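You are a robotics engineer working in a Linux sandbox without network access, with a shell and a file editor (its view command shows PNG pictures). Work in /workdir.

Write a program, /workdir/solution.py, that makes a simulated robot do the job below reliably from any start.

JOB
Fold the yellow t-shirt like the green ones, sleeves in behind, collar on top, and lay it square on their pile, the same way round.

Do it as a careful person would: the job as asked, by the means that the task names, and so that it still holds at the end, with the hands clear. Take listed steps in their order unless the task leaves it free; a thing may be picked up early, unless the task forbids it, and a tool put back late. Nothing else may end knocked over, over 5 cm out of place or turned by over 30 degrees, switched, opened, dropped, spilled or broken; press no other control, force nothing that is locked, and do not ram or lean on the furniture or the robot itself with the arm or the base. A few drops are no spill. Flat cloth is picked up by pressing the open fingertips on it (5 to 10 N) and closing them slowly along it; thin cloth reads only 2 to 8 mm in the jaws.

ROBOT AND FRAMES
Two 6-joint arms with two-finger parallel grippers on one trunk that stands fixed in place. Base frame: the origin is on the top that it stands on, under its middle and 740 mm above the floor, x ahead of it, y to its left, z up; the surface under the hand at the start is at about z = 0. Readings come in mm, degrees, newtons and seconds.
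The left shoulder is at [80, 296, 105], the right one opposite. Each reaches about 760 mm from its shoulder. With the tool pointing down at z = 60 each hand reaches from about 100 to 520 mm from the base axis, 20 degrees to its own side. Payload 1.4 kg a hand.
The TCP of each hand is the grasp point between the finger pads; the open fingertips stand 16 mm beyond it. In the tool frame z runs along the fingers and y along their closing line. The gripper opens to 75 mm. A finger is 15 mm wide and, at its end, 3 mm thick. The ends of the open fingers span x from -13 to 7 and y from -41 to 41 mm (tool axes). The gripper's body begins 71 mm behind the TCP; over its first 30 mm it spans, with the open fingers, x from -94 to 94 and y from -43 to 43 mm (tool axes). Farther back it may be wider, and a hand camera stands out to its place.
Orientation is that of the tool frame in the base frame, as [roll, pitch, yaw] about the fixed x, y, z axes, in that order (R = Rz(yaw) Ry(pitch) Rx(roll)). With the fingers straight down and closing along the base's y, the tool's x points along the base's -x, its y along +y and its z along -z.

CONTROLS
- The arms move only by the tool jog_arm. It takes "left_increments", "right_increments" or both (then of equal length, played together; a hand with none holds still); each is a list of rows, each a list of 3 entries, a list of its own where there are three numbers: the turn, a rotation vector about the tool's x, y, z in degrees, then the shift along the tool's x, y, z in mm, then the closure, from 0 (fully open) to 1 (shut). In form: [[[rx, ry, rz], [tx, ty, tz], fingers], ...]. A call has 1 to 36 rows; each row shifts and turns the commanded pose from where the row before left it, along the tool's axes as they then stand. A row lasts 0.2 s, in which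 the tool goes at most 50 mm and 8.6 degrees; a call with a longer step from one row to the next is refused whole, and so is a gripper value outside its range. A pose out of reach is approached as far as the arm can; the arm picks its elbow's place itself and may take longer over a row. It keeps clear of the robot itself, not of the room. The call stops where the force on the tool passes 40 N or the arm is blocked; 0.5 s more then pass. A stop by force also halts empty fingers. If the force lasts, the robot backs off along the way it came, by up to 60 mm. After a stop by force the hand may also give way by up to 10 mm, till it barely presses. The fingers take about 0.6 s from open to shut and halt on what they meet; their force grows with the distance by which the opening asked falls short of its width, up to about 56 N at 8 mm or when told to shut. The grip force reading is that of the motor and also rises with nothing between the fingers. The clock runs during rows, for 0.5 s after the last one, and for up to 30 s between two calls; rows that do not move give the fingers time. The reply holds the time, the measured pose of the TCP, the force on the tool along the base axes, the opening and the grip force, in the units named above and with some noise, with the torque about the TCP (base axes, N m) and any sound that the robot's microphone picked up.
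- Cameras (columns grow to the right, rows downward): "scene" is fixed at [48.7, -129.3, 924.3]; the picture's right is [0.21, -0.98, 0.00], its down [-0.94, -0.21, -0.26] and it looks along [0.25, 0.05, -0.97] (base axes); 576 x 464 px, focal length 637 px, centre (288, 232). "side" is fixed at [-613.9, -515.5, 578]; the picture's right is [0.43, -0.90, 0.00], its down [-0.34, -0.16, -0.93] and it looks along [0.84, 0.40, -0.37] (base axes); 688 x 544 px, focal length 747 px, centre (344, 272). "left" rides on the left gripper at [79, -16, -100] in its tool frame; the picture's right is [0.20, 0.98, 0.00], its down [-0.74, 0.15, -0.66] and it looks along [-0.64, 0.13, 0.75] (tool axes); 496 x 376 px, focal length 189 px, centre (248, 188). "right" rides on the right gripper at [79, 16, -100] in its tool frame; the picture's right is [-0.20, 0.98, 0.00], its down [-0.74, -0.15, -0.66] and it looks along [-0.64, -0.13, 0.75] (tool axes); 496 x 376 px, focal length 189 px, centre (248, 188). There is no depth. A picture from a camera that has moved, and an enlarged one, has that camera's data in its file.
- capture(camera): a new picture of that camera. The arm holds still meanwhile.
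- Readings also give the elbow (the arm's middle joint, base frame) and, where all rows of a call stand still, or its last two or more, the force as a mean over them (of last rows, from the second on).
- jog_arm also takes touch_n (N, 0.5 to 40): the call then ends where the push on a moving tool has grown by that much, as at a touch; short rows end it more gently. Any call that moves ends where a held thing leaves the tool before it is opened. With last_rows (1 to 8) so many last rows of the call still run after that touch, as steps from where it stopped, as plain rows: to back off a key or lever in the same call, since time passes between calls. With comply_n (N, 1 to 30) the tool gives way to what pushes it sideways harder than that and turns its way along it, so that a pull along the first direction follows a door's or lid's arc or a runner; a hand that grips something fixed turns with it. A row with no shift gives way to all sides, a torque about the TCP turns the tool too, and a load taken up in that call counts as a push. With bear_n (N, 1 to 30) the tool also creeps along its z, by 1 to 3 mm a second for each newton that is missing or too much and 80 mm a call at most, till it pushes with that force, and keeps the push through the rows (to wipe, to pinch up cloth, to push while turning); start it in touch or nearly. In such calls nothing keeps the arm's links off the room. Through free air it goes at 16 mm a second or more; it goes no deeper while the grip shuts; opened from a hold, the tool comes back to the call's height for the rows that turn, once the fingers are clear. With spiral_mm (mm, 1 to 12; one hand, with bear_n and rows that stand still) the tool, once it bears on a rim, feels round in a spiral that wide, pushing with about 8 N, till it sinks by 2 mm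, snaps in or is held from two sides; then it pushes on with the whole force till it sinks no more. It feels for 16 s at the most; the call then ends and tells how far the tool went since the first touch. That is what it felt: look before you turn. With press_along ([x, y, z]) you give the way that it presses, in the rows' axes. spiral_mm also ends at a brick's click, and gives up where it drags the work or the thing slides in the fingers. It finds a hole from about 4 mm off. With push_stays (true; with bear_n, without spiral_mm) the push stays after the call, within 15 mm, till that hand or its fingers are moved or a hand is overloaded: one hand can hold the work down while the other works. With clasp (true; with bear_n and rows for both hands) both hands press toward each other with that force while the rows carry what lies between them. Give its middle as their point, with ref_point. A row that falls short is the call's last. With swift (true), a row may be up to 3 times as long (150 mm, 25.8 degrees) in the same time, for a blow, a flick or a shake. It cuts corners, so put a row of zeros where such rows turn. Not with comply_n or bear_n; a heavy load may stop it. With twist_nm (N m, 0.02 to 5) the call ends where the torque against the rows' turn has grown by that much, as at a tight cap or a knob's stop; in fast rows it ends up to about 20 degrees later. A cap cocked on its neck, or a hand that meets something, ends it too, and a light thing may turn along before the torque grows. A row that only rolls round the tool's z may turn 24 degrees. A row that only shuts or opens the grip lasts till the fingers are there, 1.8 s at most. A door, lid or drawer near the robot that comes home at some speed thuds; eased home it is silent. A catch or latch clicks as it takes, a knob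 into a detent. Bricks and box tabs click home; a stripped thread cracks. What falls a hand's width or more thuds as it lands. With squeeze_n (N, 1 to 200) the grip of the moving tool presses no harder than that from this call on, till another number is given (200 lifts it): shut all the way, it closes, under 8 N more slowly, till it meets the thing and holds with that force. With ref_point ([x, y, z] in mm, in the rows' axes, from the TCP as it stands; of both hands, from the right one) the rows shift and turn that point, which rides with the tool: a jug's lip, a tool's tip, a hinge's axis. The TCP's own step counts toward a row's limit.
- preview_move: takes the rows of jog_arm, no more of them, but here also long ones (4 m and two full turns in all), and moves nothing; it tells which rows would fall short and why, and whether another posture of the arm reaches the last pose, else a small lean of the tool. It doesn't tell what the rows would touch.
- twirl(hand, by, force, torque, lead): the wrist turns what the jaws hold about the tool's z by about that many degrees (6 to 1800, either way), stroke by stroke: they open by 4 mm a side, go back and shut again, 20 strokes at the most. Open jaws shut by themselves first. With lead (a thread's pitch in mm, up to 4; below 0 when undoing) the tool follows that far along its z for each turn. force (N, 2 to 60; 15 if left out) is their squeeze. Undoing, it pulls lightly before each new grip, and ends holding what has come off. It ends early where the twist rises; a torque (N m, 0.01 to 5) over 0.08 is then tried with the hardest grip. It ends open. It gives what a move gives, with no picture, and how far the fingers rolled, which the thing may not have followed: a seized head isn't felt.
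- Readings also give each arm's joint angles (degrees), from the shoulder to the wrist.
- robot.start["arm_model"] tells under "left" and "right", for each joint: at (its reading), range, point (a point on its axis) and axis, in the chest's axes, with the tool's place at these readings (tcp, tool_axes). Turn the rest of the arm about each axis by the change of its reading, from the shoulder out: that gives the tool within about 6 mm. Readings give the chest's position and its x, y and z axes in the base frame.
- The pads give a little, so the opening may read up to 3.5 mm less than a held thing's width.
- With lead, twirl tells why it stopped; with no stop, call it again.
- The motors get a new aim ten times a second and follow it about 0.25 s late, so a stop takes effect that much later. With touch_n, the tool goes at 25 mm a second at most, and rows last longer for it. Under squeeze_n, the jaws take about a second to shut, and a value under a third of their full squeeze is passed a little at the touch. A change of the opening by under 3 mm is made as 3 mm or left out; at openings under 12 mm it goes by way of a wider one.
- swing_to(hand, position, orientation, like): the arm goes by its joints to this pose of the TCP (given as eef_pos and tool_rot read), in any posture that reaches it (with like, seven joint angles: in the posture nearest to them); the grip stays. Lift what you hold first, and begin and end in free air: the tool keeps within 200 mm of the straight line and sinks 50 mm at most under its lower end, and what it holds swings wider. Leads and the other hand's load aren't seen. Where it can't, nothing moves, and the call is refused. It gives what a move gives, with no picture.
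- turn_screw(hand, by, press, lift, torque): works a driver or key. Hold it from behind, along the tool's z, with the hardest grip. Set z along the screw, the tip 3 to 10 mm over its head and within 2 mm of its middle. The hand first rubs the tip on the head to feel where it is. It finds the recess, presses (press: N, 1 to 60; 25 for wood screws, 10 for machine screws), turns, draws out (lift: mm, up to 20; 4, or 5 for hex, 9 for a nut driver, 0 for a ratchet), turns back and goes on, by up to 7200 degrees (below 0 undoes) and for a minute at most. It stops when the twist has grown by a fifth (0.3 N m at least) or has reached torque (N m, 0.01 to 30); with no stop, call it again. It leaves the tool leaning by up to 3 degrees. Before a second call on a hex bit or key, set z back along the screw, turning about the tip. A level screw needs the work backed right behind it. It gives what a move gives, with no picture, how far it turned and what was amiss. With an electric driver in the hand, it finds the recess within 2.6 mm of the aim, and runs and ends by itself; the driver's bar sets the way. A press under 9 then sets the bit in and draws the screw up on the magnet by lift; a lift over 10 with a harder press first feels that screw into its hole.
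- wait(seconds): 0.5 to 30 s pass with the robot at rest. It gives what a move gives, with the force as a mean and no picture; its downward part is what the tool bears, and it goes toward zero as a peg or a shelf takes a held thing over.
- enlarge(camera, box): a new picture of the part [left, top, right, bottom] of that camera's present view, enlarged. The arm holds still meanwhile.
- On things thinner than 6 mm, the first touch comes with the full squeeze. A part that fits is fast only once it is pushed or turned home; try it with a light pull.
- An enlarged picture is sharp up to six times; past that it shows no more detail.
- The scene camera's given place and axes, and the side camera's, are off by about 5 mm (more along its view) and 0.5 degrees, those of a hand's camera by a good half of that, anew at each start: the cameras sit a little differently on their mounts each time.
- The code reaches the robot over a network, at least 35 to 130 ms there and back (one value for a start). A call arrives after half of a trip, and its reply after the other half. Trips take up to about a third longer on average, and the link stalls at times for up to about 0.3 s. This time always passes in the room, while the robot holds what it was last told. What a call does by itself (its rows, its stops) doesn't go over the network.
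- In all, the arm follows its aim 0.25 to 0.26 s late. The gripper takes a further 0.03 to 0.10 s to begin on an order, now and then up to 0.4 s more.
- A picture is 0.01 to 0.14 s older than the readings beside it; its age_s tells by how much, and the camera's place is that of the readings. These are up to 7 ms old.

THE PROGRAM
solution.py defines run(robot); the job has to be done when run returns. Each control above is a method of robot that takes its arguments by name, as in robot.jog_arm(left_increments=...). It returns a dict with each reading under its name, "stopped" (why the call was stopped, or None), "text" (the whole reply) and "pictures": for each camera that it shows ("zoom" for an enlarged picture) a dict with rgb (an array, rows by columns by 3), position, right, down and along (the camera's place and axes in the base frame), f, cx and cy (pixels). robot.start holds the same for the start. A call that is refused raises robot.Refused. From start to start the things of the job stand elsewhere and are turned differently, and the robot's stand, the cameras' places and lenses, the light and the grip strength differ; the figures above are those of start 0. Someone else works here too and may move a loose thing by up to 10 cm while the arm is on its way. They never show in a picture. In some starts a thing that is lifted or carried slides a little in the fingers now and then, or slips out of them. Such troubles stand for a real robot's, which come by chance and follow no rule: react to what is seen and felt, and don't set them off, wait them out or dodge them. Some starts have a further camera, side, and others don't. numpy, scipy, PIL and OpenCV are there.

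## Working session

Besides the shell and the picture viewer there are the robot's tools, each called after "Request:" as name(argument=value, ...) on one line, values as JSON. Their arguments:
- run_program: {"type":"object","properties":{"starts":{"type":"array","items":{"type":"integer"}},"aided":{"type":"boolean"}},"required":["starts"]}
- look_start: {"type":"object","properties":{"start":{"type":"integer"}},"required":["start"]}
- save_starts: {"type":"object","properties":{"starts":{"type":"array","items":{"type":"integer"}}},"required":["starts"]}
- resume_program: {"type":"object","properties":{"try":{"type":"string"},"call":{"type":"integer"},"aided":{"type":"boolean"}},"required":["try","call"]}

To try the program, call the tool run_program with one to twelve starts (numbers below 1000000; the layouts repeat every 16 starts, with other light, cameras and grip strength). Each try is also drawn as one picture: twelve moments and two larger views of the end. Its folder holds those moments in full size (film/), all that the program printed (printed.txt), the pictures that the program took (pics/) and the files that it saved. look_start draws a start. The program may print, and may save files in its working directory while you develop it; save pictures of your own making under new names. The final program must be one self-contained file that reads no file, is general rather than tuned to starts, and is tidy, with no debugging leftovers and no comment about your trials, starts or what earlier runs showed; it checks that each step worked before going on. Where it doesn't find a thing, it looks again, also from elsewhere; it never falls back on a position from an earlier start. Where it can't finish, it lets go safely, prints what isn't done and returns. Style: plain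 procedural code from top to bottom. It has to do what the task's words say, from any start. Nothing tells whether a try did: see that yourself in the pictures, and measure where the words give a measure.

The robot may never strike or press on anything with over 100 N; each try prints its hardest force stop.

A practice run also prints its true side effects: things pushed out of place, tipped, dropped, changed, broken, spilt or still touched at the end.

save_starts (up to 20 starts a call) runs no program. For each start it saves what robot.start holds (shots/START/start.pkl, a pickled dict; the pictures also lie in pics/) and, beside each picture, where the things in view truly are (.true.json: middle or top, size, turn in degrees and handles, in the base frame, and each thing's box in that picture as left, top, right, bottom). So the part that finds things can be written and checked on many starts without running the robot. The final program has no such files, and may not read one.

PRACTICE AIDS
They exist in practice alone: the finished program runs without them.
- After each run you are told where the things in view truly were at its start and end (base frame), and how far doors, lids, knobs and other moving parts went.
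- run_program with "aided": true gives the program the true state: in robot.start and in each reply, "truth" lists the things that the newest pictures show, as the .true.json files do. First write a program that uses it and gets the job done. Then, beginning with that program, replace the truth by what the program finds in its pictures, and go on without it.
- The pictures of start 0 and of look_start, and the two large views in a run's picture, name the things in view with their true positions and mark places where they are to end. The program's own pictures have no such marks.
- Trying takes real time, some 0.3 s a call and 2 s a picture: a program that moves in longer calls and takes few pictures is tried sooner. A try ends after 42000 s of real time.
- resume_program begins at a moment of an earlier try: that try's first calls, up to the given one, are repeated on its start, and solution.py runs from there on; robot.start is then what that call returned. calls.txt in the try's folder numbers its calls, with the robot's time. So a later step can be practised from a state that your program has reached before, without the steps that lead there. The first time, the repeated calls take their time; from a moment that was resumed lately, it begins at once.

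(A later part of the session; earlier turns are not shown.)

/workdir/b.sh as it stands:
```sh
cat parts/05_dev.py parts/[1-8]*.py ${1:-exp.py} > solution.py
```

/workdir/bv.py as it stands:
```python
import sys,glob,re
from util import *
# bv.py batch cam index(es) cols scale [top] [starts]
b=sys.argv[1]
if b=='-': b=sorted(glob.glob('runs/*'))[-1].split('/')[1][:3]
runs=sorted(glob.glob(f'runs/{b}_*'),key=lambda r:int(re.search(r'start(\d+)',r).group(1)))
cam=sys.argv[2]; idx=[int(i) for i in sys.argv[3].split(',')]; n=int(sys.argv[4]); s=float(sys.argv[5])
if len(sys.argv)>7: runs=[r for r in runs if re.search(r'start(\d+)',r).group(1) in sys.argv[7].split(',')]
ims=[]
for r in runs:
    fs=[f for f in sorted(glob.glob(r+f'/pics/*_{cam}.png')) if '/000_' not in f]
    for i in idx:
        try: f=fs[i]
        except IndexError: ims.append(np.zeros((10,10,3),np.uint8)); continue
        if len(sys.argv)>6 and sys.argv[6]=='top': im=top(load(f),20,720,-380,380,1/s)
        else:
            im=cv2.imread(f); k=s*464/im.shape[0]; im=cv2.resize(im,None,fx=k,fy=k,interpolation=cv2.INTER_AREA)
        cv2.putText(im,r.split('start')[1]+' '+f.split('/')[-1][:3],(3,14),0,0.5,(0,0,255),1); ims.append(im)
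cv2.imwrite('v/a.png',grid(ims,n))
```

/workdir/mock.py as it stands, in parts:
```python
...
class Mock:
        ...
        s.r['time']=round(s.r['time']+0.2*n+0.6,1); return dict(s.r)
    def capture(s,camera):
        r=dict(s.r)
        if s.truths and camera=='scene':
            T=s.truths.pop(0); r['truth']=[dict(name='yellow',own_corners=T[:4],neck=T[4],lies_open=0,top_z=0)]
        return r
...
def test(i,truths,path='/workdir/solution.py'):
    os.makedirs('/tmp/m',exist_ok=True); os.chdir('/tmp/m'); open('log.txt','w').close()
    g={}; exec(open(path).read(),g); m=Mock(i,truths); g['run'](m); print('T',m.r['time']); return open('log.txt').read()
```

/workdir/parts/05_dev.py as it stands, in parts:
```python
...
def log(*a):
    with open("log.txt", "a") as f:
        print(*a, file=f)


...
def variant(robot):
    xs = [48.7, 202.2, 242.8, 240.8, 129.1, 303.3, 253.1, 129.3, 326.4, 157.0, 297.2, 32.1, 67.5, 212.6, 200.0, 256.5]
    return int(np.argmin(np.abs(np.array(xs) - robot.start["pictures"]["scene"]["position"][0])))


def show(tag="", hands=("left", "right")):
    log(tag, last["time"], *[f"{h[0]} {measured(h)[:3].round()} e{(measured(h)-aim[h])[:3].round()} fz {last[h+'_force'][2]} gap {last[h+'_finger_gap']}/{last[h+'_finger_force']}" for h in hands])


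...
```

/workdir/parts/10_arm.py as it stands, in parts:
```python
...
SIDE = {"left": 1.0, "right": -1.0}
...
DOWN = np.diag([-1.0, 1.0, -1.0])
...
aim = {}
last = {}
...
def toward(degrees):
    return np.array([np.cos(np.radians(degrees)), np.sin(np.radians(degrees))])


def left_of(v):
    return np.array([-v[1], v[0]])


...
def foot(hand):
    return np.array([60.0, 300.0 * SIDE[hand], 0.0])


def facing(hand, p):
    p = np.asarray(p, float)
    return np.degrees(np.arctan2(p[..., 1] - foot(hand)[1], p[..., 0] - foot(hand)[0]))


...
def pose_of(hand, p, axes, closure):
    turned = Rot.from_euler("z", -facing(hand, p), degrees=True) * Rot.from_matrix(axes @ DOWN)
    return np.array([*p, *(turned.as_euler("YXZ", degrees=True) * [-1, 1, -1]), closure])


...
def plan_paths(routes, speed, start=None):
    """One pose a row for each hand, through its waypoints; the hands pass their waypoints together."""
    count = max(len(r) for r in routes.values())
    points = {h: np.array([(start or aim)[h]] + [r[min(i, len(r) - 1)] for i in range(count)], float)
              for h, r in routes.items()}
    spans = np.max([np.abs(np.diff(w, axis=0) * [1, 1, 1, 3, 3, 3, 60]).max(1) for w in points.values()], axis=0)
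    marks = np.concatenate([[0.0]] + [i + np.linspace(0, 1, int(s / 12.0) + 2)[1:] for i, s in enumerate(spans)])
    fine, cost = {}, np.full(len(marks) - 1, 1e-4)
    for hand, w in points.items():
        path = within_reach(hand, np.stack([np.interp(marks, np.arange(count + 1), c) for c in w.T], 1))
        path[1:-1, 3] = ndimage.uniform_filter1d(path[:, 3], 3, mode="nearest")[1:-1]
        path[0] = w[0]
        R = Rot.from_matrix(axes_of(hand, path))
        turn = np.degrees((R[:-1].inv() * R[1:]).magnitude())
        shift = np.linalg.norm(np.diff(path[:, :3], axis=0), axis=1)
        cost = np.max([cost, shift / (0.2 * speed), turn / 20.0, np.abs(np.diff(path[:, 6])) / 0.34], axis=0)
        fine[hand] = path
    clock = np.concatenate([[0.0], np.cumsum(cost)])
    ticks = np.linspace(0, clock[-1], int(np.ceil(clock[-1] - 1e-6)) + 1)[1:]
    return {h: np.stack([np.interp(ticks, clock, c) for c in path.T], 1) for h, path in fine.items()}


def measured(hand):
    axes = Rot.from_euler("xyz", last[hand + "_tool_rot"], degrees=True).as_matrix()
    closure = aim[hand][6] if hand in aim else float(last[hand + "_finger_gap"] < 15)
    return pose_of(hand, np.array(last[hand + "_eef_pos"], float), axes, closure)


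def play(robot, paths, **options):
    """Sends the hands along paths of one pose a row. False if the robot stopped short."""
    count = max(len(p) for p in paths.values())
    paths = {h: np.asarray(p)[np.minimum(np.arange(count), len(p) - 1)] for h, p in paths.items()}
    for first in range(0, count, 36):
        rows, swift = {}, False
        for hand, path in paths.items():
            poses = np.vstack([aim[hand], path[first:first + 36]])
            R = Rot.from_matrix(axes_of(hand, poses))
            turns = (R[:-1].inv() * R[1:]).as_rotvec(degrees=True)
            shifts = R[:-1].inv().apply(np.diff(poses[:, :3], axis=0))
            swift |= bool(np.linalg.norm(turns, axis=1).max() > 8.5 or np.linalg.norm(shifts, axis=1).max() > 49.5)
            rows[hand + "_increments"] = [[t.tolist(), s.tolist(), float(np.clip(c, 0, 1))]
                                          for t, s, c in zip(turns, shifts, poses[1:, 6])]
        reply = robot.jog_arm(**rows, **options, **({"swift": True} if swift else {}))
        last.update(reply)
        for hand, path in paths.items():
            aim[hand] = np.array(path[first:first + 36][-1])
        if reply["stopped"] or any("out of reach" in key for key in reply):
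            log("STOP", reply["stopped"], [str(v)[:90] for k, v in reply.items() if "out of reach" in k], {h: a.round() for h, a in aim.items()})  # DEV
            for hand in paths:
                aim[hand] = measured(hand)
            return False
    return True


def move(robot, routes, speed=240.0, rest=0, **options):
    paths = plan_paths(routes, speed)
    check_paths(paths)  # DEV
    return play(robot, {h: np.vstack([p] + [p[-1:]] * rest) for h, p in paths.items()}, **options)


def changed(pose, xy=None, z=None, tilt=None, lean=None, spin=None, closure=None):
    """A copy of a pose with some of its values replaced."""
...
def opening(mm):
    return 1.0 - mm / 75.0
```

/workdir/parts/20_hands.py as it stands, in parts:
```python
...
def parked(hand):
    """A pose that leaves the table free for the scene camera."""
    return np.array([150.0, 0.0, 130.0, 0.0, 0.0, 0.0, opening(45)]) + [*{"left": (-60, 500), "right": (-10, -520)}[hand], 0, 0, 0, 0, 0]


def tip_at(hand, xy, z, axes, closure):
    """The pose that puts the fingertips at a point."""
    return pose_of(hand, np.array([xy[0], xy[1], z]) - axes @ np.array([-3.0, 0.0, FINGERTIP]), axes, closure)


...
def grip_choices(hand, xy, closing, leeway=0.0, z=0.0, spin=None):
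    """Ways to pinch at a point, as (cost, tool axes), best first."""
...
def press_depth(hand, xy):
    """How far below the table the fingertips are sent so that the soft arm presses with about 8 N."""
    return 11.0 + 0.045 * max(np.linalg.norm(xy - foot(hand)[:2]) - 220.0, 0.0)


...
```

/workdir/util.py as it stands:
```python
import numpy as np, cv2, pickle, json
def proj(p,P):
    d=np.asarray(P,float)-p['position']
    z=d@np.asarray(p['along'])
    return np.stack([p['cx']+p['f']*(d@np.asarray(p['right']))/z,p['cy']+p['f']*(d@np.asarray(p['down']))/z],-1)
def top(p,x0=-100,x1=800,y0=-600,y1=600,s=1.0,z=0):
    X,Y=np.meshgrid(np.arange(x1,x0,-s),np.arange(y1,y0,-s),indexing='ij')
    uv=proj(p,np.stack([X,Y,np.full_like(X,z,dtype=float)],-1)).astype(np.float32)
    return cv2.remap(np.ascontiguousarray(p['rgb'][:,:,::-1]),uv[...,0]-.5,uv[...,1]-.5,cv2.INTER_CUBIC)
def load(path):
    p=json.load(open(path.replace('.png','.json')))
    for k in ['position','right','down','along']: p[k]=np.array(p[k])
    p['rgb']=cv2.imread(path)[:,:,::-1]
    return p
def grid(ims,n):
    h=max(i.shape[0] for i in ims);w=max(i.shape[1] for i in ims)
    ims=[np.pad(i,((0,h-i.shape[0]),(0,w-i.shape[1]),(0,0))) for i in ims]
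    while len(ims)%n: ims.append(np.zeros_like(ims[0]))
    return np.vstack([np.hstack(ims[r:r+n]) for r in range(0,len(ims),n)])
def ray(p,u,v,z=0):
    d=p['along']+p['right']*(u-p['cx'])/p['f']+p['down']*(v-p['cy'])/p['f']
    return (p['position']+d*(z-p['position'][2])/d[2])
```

View /workdir/v/a.png

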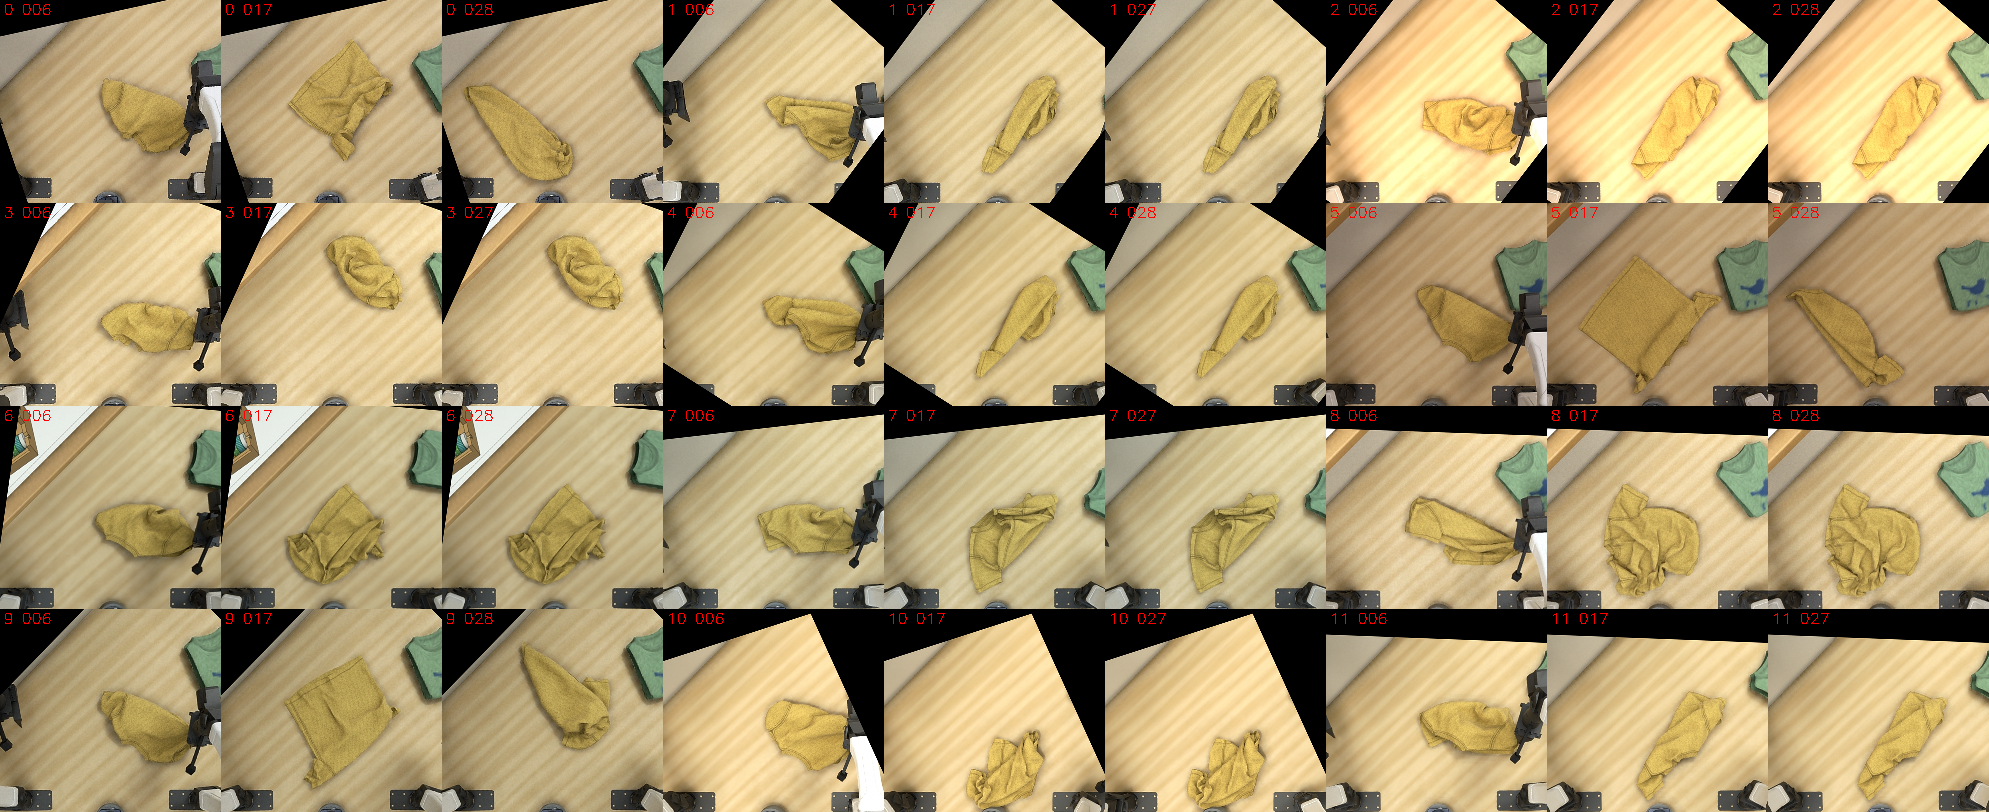

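```bash
cd /workdir; for i in 5 9; do grep -A1 -B1 -E "^pinch.* l .* r " runs/007_start$i/log.txt | cut -c1-200; done; for i in 1 8 10; do grep -m2 -E "STOP|truth" runs/007_start$i/log.txt | cut -c1-220; done; grep -h "^pinch" runs/007_start[0-5]/log.txt | grep -v " l " | cut -c1-70; cat runs/007_start5/calls.txt | tr '\n' ' '; python3 bv.py 007 zoom 1 3 1.2 x 0,5,9
```

```text
   truth [[[284,264,2],[540,69,2],[386,-210,3],[100,51,13]],[211,-69,2],0.72,59]
pinch 45.5 l [289. 243.  18.] e[ 6. -7. 13.] fz 10.9 gap 4.4/14.0 r [536.  64.  21.] e[16.  2. 33.] fz 7.8 gap 0.0/45.3
hem 48.6 l [124.  10. 476.] e[ 11.  -6. -14.] fz -12.9 gap 4.0/11.1 r [ 304. -179.  495.] e[-2. -5.  5.] fz 3.3 gap 0.0/45.7
   truth [[[405,142,5],[552,-94,3],[365,-218,3],[139,80,6]],[271,-34,6],0.64,45]
pinch 35.5 l [400. 110.  18.] e[ -1. -16.  21.] fz 7.0 gap 0.0/39.3 r [ 551. -101.   16.] e[14. -8. 24.] fz 3.2 gap 1.5/56.0
hem 38.4 l [ 92.  26. 472.] e[-21.  11. -18.] fz -10.1 gap 0.0/39.8 r [ 316. -165.  491.] e[10.  9.  1.] fz -6.7 gap 1.5/56.5
STOP stopped in row 4 (left hand): the arm was blocked; the commanded pose is now the measured one [] {'left': array([ 90., 500., 130.,   0.,   0.,   0.,   0.]), 'right': array([ 250., -250.,  150.,   -0.,    1.,    2., 
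   truth [[[198,-195,2],[251,-240,12],[259,-274,18],[364,33,8]],[295,-72,18],0.31,59]
   truth [[[182,-150,2],[246,-155,14],[296,96,17],[344,18,3]],[366,76,12],0.36,65]
STOP stopped in row 11 (right hand): the arm was blocked; the commanded pose is now the measured one [] {'left': array([322., 343., 390.,  51.,   0., -29.,   1.]), 'right': array([629.,  42., 390.,  93.,   0.,  23.,   1.
STOP stopped in row 6 (left hand): the arm was blocked; the commanded pose is now the measured one [] {'left': array([ 90., 500., 130.,   0.,   0.,   0.,   0.]), 'right': array([ 250., -250.,  150.,   -0.,    1.,    2., 
   truth [[[208,-117,2],[245,-241,5],[260,-275,18],[382,-27,1]],[210,-85,2],0.36,62]
pinch 5.4 r [ 169. -186.   32.] e[6. 1. 5.] fz 3.1 gap 2.2/55.8
pinch 10.4 r [ 171. -185.   29.] e[8. 2. 2.] fz 4.4 gap 4.4/50.1
pinch 5.5 r [ 170. -184.   31.] e[6. 3. 4.] fz 5.1 gap 3.8/38.8
pinch 9.3 r [ 168. -187.   30.] e[4. 0. 3.] fz 2.5 gap 3.8/20.3
pinch 5.8 r [ 172. -186.   31.] e[9. 1. 4.] fz 3.4 gap 3.4/35.6
pinch 9.9 r [ 168. -186.   32.] e[5. 2. 5.] fz 2.8 gap 2.4/30.8
1 1.4 s jog_arm 2 9.9 s jog_arm 3 15.9 s jog_arm 4 16.0 s capture 5 16.1 s enlarge 6 25.2 s jog_arm 7 28.1 s jog_arm 8 28.2 s capture 9 28.3 s capture 10 30.8 s jog_arm 11 32.2 s jog_arm 12 34.9 s jog_arm 13 35.0 s capture 14 35.1 s enlarge 15 45.5 s jog_arm 16 48.6 s jog_arm 17 48.7 s capture 18 48.8 s capture 19 51.6 s jog_arm 20 53.0 s jog_arm 21 56.4 s jog_arm 22 56.5 s capture 23 56.6 s enlarge 
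```

View /workdir/v/a.png

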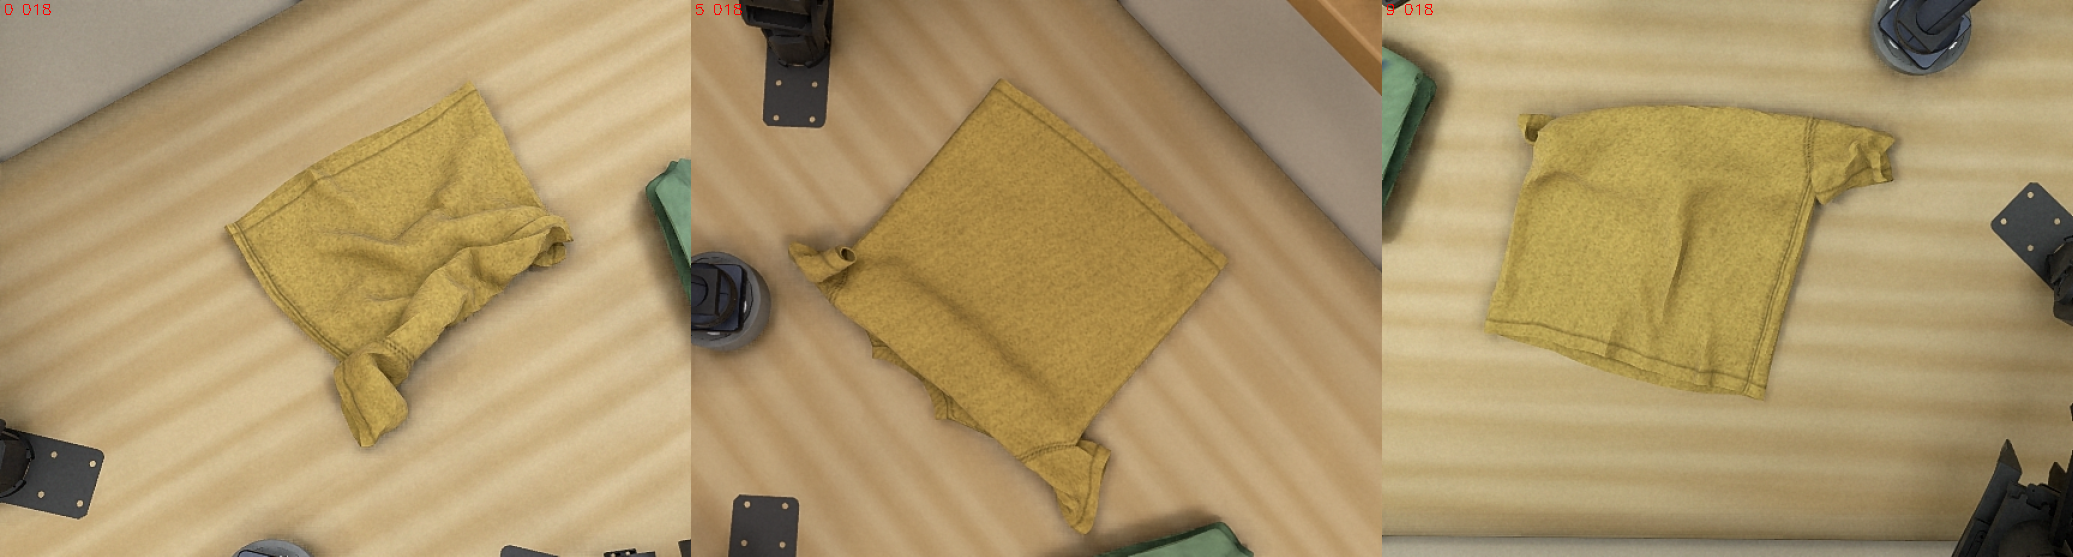

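```bash
cd /workdir; sed -i 's/{h: a.round() for h, a in aim.items()})  # DEV/[(measured(h)[:3].round().tolist(), last[h + "_force"]) for h in paths])  # DEV/' parts/10_arm.py
cat > exp.py <<'E'
def G(hand,xy,closing,leeway=0,**k):
    xy=np.array(xy[:2],float); return xy,grip_choices(hand,xy,closing,leeway,**k)[0][1]
def run(robot):
    last.update(robot.start)
    for h in SIDE: aim[h]=measured(h)
    v=variant(robot)
    move(robot,{'left':[parked('left')]},speed=380); show('park',['left'])
    robot.capture(camera='side')
    rng=np.random.default_rng(v)
    for hand in ['left','right']:
      for i in range(9):
        mode=i%3
        while 1:
            xy=rng.uniform([130,20],[580,260]) if hand=='left' else rng.uniform([200,0],[580,150])
            c=grip_choices(hand,xy,rng.uniform(0,180),30) if xy@[.7,.714]<470 else []
            if c: break
        axes=c[0][1]; g=opening(40)
        above=tip_at(hand,xy,70,axes,g); near=tip_at(hand,xy,25,axes,g); pressed=tip_at(hand,xy,-press_depth(hand,xy),axes,g)
        move(robot,{hand:[changed(aim[hand],z=140),changed(above,z=above[2]+10),near]},speed=[380,240,380][mode])
        e1=(measured(hand)-aim[hand])[:3]
        fix=np.zeros(7); 
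        if mode==2: fix[:2]=-e1[:2]*0.5
        rows=[near+(pressed-near)*s+fix for s in (.33,.67,1)]
        rows+=[changed(rows[-1],z=rows[-1][2]-0.6*k,closure=c) for k,c in enumerate(np.linspace(g,1,5))]
        t=last['time']
        play(robot,{hand:np.array(rows)})
        e2=(measured(hand)-pressed)[:3]; d=toward(facing(hand,xy))
        log('P',mode,hand,round(np.linalg.norm(xy-foot(hand)[:2])),pressed[3:6].round(),round(e1[:2]@d),round(e1[:2]@left_of(d)),round(e1[2]),round(e2[:2]@d),round(e2[:2]@left_of(d)),round(e2[2]),last[hand+'_force'][2],round(last['time']-t,1))
        move(robot,{hand:[changed(aim[hand],z=100),changed(parked(hand),xy=foot(hand)[:2]+[230,-50*SIDE[hand]],z=170)]+([parked(hand)] if i%4==0 else [])},speed=380)
E
sh b.sh; python3 -c "
from mock import *
print(test(1,[]))" | grep -v "^P"
```

```text
T 119.4
park 1.8 l [ 90. 500. 130.] e[-0.  0.  0.] fz -0.3 gap 45.0/0.0
```

Request:
run_program(starts=[1,10,5])

```text
start 1: the program crashed; ended at 10 s after 7 calls; force stops 0; side effects: none; picture: runs/008_start1/film.png
truly, at the start (base frame, mm): yellow stamped t-shirt middle [228.0, -173.0, 30.0], its own corners (two of the hem, then the upper outer ends) [[195.0, -189.0, 2.0], [161.0, -141.0, 2.0], [174.0, -181.0, 23.0], [252.0, -148.0, 2.0]], the middle of its top edge [207.0, -104.0, 2.0], 21% lying open; folded green t-shirt middle [397.0, -492.0, 31.0], turned -24.0 degrees; folded green t-shirt middle [397.0, -480.0, 10.0], turned -27.0 degrees
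truly, at the end (base frame, mm): yellow stamped t-shirt middle [228.0, -173.0, 30.0], its own corners (two of the hem, then the upper outer ends) [[195.0, -189.0, 2.0], [161.0, -141.0, 2.0], [174.0, -181.0, 23.0], [252.0, -148.0, 2.0]], the middle of its top edge [207.0, -104.0, 2.0], 21% lying open; folded green t-shirt middle [397.0, -492.0, 31.0], turned -24.0 degrees; folded green t-shirt middle [397.0, -480.0, 10.0], turned -27.0 degrees
Traceback (most recent call last):
  File "solution.py", line 355, in run
    play(robot,{hand:np.array(rows)})
    ~~~~^^^^^^^^^^^^^^^^^^^^^^^^^^^^^
  File "solution.py", line 224, in play
    reply = robot.jog_arm(**rows, **options, **({"swift": True} if swift else {}))
Refused: row 1 steps farther than a row can; nothing moved

start 10: the program crashed; ended at 36 s after 19 calls; force stops 0; side effects: none; picture: runs/008_start10/film.png
truly, at the start (base frame, mm): yellow stamped t-shirt middle [228.0, -173.0, 30.0], its own corners (two of the hem, then the upper outer ends) [[195.0, -189.0, 2.0], [161.0, -141.0, 2.0], [174.0, -181.0, 23.0], [252.0, -148.0, 2.0]], the middle of its top edge [207.0, -104.0, 2.0], 21% lying open; folded green t-shirt middle [470.0, -387.0, 31.0], turned -26.0 degrees; folded green t-shirt middle [469.0, -374.0, 10.0], turned -28.0 degrees
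truly, at the end (base frame, mm): yellow stamped t-shirt middle [228.0, -173.0, 30.0], its own corners (two of the hem, then the upper outer ends) [[195.0, -189.0, 2.0], [161.0, -141.0, 2.0], [174.0, -181.0, 23.0], [252.0, -148.0, 2.0]], the middle of its top edge [207.0, -104.0, 2.0], 21% lying open; folded green t-shirt middle [470.0, -387.0, 31.0], turned -26.0 degrees; folded green t-shirt middle [469.0, -374.0, 10.0], turned -28.0 degrees
Traceback (most recent call last):
  File "solution.py", line 355, in run
    play(robot,{hand:np.array(rows)})
    ~~~~^^^^^^^^^^^^^^^^^^^^^^^^^^^^^
  File "solution.py", line 224, in play
    reply = robot.jog_arm(**rows, **options, **({"swift": True} if swift else {}))
Refused: row 1 steps farther than a row can; nothing moved

start 5: the program crashed; ended at 37 s after 19 calls; force stops 0; side effects: none; picture: runs/008_start5/film.png
truly, at the start (base frame, mm): yellow stamped t-shirt middle [228.0, -173.0, 30.0], its own corners (two of the hem, then the upper outer ends) [[195.0, -189.0, 2.0], [161.0, -141.0, 2.0], [174.0, -181.0, 23.0], [252.0, -148.0, 2.0]], the middle of its top edge [207.0, -104.0, 2.0], 21% lying open; folded green t-shirt middle [474.0, -321.0, 31.0], turned -73.0 degrees; folded green t-shirt middle [477.0, -312.0, 10.0], turned -76.0 degrees
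truly, at the end (base frame, mm): yellow stamped t-shirt middle [228.0, -173.0, 30.0], its own corners (two of the hem, then the upper outer ends) [[195.0, -189.0, 2.0], [161.0, -141.0, 2.0], [174.0, -181.0, 23.0], [252.0, -148.0, 2.0]], the middle of its top edge [207.0, -104.0, 2.0], 21% lying open; folded green t-shirt middle [474.0, -321.0, 31.0], turned -73.0 degrees; folded green t-shirt middle [477.0, -312.0, 10.0], turned -76.0 degrees
Traceback (most recent call last):
  File "solution.py", line 355, in run
    play(robot,{hand:np.array(rows)})
    ~~~~^^^^^^^^^^^^^^^^^^^^^^^^^^^^^
  File "solution.py", line 224, in play
    reply = robot.jog_arm(**rows, **options, **({"swift": True} if swift else {}))
Refused: row 1 steps farther than a row can; nothing moved
```

```bash
cd /workdir; grep -h -v "^P" runs/008*/log.txt | cut -c1-230; grep -h "^P" runs/008*/log.txt | sort -k2,2 -k4,4n | sed 's/\.//g; s/  */ /g' | cut -c3- | paste - - 
```

```text
STOP stopped in row 5 (left hand): the arm was blocked; the commanded pose is now the measured one [] [([225.0, 340.0, 130.0], [-7.2, -0.3, -3.2])]
park 1.5 l [225. 340. 130.] e[0. 0. 0.] fz -3.2 gap 49.9/0.1
STOP stopped in row 9 (left hand): the arm was blocked; the commanded pose is now the measured one [] [([108.0, 469.0, 130.0], [-3.7, 4.4, 1.1])]
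STOP stopped in row 2 (left hand): the arm was blocked; the commanded pose is now the measured one [] [([110.0, 460.0, 135.0], [0.4, -2.2, 1.1])]
STOP stopped in row 5 (left hand): the arm was blocked; the commanded pose is now the measured one [] [([239.0, 345.0, 136.0], [-7.0, 2.1, -2.3])]
park 1.4 l [239. 345. 136.] e[0. 0. 0.] fz -2.3 gap 49.9/0.0
STOP stopped in row 12 (left hand): the arm was blocked; the commanded pose is now the measured one [] [([203.0, 381.0, 147.0], [-5.0, 1.2, -1.9])]
STOP stopped in row 3 (left hand): the arm was blocked; the commanded pose is now the measured one [] [([130.0, 454.0, 134.0], [-1.3, -4.3, -1.9])]
STOP stopped in row 4 (left hand): the arm was blocked; the commanded pose is now the measured one [] [([298.0, 298.0, 133.0], [-6.5, 0.7, -5.1])]
park 1.3 l [298. 298. 133.] e[0. 0. 0.] fz -5.1 gap 55.2/0.2
REACH left -4.1 [124. 320. 117. -11.   0.  -8.   0.]
STOP None ["row 4 (row 4: the arm would meet the robot's body; short by 24.0 mm and 18.0 degrees)"] [([133.0, 346.0, 122.0], [-0.9, 0.8, 4.0])]
0 left 248 [-0 0 50] -4 9 8 -1 2 13 115 31	0 left 264 [ -0 0 -79] 0 -9 6 -3 -9 13 132 25
0 left 305 [-0 0 55] 9 -4 12 22 -3 16 66 26	0 left 369 [-0 0 46] 3 2 15 4 -2 18 99 32
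0 left 551 [ 9 4 -114] 17 -24 6 3 -26 25 110 22	1 left 169 [-0 0 44] -8 -4 7 -3 -6 11 164 30
1 left 208 [-0 0 17] -8 -6 5 -2 -9 12 156 25	1 left 295 [ -0 0 -66] 1 5 9 -3 10 14 111 25
1 left 303 [-0 0 45] 5 4 10 3 -1 15 108 27	2 left 100 [ -0 0 -52] 3 -2 5 -1 5 11 166 25
2 left 388 [-0 0 32] 1 -12 8 -2 -12 18 103 31	
```

```bash
cd /workdir; python3 - <<'E'
s=open('parts/10_arm.py').read()
s=s.replace("turn / 20.0","turn / 8.2")
s=s.replace("rows, swift = {}, False","rows = {}")
s=s.replace("            swift |= bool(np.linalg.norm(turns, axis=1).max() > 8.5 or np.linalg.norm(shifts, axis=1).max() > 49.5)\n","")
s=s.replace(''', **options, **({"swift": True} if swift else {}))''',", **options)")
s=s.replace('''            for hand in paths:
                aim[hand] = measured(hand)
            return False''','''            for hand in paths:
                anchor(robot, hand)
            return False''')
s=s.replace('''def play(robot''','''def anchor(robot, hand):
    """Makes the commanded pose known again: the hand is sent to where it stands."""
    aim[hand] = measured(hand)
    try:
        last.update(robot.swing_to(hand=hand, position=last[hand + "_eef_pos"], orientation=last[hand + "_tool_rot"]))
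    except robot.Refused as e:
        log("ANCHOR", e)  # DEV
        pass


def play(robot''')
open('parts/10_arm.py','w').write(s)
s=open('parts/20_hands.py').read().replace("380.0","240.0")
open('parts/20_hands.py','w').write(s)
s=open('mock.py').read().replace("    def capture(","""    def swing_to(s,hand,position,orientation):
        s.P[hand]=[np.array(position),Rot.from_euler('xyz',orientation,degrees=True)]; s.r[hand+'_eef_pos']=list(position); s.r[hand+'_tool_rot']=list(orientation); return dict(s.r)
    def capture(""")
open('mock.py','w').write(s)
s=open('exp.py').read().replace("speed=380","speed=240").replace("[380,240,380]","[240,150,240]").replace("    robot.capture(camera='side')\n","""    t=last['time']; last.update(robot.swing_to(hand='left',position=[230,330,160],orientation=[180,0,180])); log('swing',last['time']-t,last['left_eef_pos'],last['left_tool_rot'],last['text'][-200:].split('chest')[0])
    aim['left']=pose_of('left',np.array([230,330,160.]),DOWN,0.4)
    move(robot,{'left':[aim['left']]},rest=1); show('still',['left'])
    t=last['time']; anchor(robot,'right'); log('anchor',last['time']-t); show('',['right'])
""").replace("[230,-50*SIDE[hand]],z=170)]+([parked(hand)] if i%4==0 else [])","[230,-50*SIDE[hand]],z=170)]+([parked(hand)] if i==8 else [])")
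open('exp.py','w').write(s)
E
sh b.sh; python3 -c "
from mock import *
print(test(1,[]))" | grep -v "^P" | cut -c1-150
```

```text
T 149.8
park 3.0 l [ 90. 500. 130.] e[-0.  0.  0.] fz -0.3 gap 45.0/0.0
swing 0.0 [230, 330, 160] [180, 0, 180]  0.0
right_joint angles: [0.5, 25.7, 0.0, 73.8, 80.9, 89.1, 1.2]
right_elbow: [194.1, -298.9, 342.9]

still 4.0 l [230. 330. 160.] e[0. 0. 0.] fz -0.3 gap 45.0/0.0
anchor 0.0
 4.0 r [ 400. -294.  122.] e[0. 0. 0.] fz -0.7 gap 75.0/0.0
```

Request:
run_program(starts=[1,10])

```text
start 1: the program ran to its end; ended at 159 s after 59 calls; force stops 0; side effects: none; picture: runs/009_start1/film.png
truly, at the start (base frame, mm): yellow stamped t-shirt middle [228.0, -173.0, 30.0], its own corners (two of the hem, then the upper outer ends) [[195.0, -189.0, 2.0], [161.0, -141.0, 2.0], [174.0, -181.0, 23.0], [252.0, -148.0, 2.0]], the middle of its top edge [207.0, -104.0, 2.0], 21% lying open; folded green t-shirt middle [397.0, -492.0, 31.0], turned -24.0 degrees; folded green t-shirt middle [397.0, -480.0, 10.0], turned -27.0 degrees
truly, at the end (base frame, mm): yellow stamped t-shirt middle [228.0, -173.0, 30.0], its own corners (two of the hem, then the upper outer ends) [[195.0, -189.0, 2.0], [161.0, -141.0, 2.0], [174.0, -181.0, 23.0], [252.0, -148.0, 2.0]], the middle of its top edge [207.0, -104.0, 2.0], 21% lying open; folded green t-shirt middle [397.0, -492.0, 31.0], turned -24.0 degrees; folded green t-shirt middle [397.0, -480.0, 10.0], turned -27.0 degrees

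start 10: the program ran to its end; ended at 159 s after 59 calls; force stops 0; side effects: none; picture: runs/009_start10/film.png
truly, at the start (base frame, mm): yellow stamped t-shirt middle [228.0, -173.0, 30.0], its own corners (two of the hem, then the upper outer ends) [[195.0, -189.0, 2.0], [161.0, -141.0, 2.0], [174.0, -181.0, 23.0], [252.0, -148.0, 2.0]], the middle of its top edge [207.0, -104.0, 2.0], 21% lying open; folded green t-shirt middle [470.0, -387.0, 31.0], turned -26.0 degrees; folded green t-shirt middle [469.0, -374.0, 10.0], turned -28.0 degrees
truly, at the end (base frame, mm): yellow stamped t-shirt middle [228.0, -173.0, 30.0], its own corners (two of the hem, then the upper outer ends) [[195.0, -189.0, 2.0], [161.0, -141.0, 2.0], [174.0, -181.0, 23.0], [252.0, -148.0, 2.0]], the middle of its top edge [207.0, -104.0, 2.0], 21% lying open; folded green t-shirt middle [470.0, -387.0, 31.0], turned -26.0 degrees; folded green t-shirt middle [469.0, -374.0, 10.0], turned -28.0 degrees
```

```bash
cd /workdir; grep -h -v "^P" runs/009*/log.txt | cut -c1-200; grep -h "^P" runs/009*/log.txt | sort -k2,2 -k4,4n | sed 's/\. / /g; s/  */ /g' | cut -c3- | paste - - 
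```

```text
STOP stopped in row 6 (left hand): the arm was blocked; the commanded pose is now the measured one [] [([266.0, 314.0, 126.0], [-6.6, 0.7, -1.8])]
park 2.4 l [266. 313. 125.] e[-0. -1. -1.] fz 0.1 gap 59.1/0.1
swing 0.8000000000000003 [238.6, 328.3, 160.4] [179.8, 1.6, -178.0]  angles: [0.6, 25.7, 0.0, 73.8, 80.9, 89.1, 1.2]
right_elbow: [193.9, -299.0, 342.9]

still 4.2 l [232. 329. 161.] e[ 2. -1.  1.] fz 5.5 gap 45.1/0.0
anchor 0.7999999999999998
 5.0 r [ 400. -293.  122.] e[0. 0. 0.] fz -0.4 gap 75.0/0.0
STOP stopped in row 7 (left hand): the arm was blocked; the commanded pose is now the measured one [] [([231.0, 353.0, 134.0], [-4.5, 0.8, -1.0])]
park 2.7 l [232. 350. 132.] e[ 1. -3. -2.] fz 0.0 gap 54.9/0.1
swing 0.8999999999999999 [233.9, 331.1, 153.0] [179.9, 0.1, -177.3] t angles: [0.7, 25.6, 0.0, 73.9, 80.9, 88.9, 0.9]
right_elbow: [194.1, -297.9, 343.1]

still 4.5 l [231. 332. 159.] e[ 1.  2. -1.] fz 2.9 gap 45.0/0.0
anchor 0.7999999999999998
 5.3 r [ 400. -292.  122.] e[0. 0. 0.] fz -0.2 gap 75.0/0.0
0 left 129 [ -0 0 -58.] 1 4 4 1 0 11 16.1 3.0	0 left 213 [ -0 0 -16.] 0 -4 6 -2 -2 10 10.9 2.3
0 left 264 [ -0 0 -79.] -11 -1 6 -4 0 13 12.9 2.5	0 left 271 [-0 0 82.] -8 2 6 11 2 16 13.2 2.4
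0 left 305 [-0 0 55.] -5 3 9 8 5 15 10.3 3.1	0 right 382 [-0 0 13.] -6 -2 11 0 5 21 12.1 2.5
0 right 441 [-0 0 19.] 0 -3 2 -2 5 23 7.9 2.4	0 right 490 [ 7 -7 43.] -4 3 11 0 7 30 13.7 2.4
0 right 534 [ 19 7 -20.] -8 -3 13 -8 5 28 13.4 2.4	0 left 551 [ 9 4 -114.] -5 2 9 -11 -1 25 11.6 3.0
0 right 619 [ 24 -7 -113.] -10 -3 -2 -1 -2 35 10.6 2.4	0 right 633 [ 32 25 119.] -4 -4 1 1 -5 37 11.5 2.4
1 left 169 [-0 0 44.] -8 -1 7 -4 -2 11 14.3 2.3	1 left 208 [-0 0 17.] -6 2 7 -3 -3 12 12.9 2.5
1 left 236 [-0 0 13.] -4 -1 9 1 5 11 11.0 2.9	1 left 255 [-0 0 54.] -4 1 9 8 5 14 11.3 2.6
1 left 302 [ -0 0 -64.] -6 -1 8 -3 -1 15 11.4 2.5	1 right 402 [ -0 0 -62.] -5 -3 12 -1 -2 21 12.1 3.0
1 right 418 [-0 0 74.] -5 -3 11 4 0 24 11.7 2.5	1 left 538 [20 3 -8.] -9 1 12 -6 4 32 10.4 2.9
1 right 562 [24 -5 12.] -6 -1 14 -2 8 31 12.4 2.4	1 right 578 [ 16 9 119.] -6 -2 12 -9 1 31 13.4 2.4
1 right 605 [ 20 3 -113.] -7 -4 9 -1 -3 29 9.0 2.4	1 right 623 [ 38 -13 16.] -6 -2 13 4 5 41 10.8 2.9
2 left 249 [-0 0 35.] -10 0 7 2 -2 12 11.1 2.5	2 left 370 [ -0 0 -25.] -6 3 10 3 1 18 10.3 2.4
2 left 379 [-0 0 27.] -6 3 12 5 6 19 8.5 2.6	2 left 388 [-0 0 32.] 0 3 9 -3 -2 17 9.2 2.4
2 right 428 [-0 0 30.] 0 -3 13 2 5 24 10.6 2.5	2 left 478 [ 9 5 -31.] -6 0 14 0 2 25 12.4 3.0
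2 right 505 [14 -5 20.] -5 0 13 2 4 29 13.1 2.9	2 left 529 [ 5 -9 -119.] -5 7 8 -5 0 25 11.1 2.5
2 right 553 [ 9 -4 112.] -3 4 0 -14 6 27 13.4 2.4	2 right 571 [ 25 -18 33.] -10 0 -2 10 7 37 11.3 2.4
2 right 576 [ 27 -13 24.] -6 1 12 5 6 31 9.7 2.4	2 right 594 [ 33 -13 19.] -7 2 10 8 5 33 10.5 2.4
```

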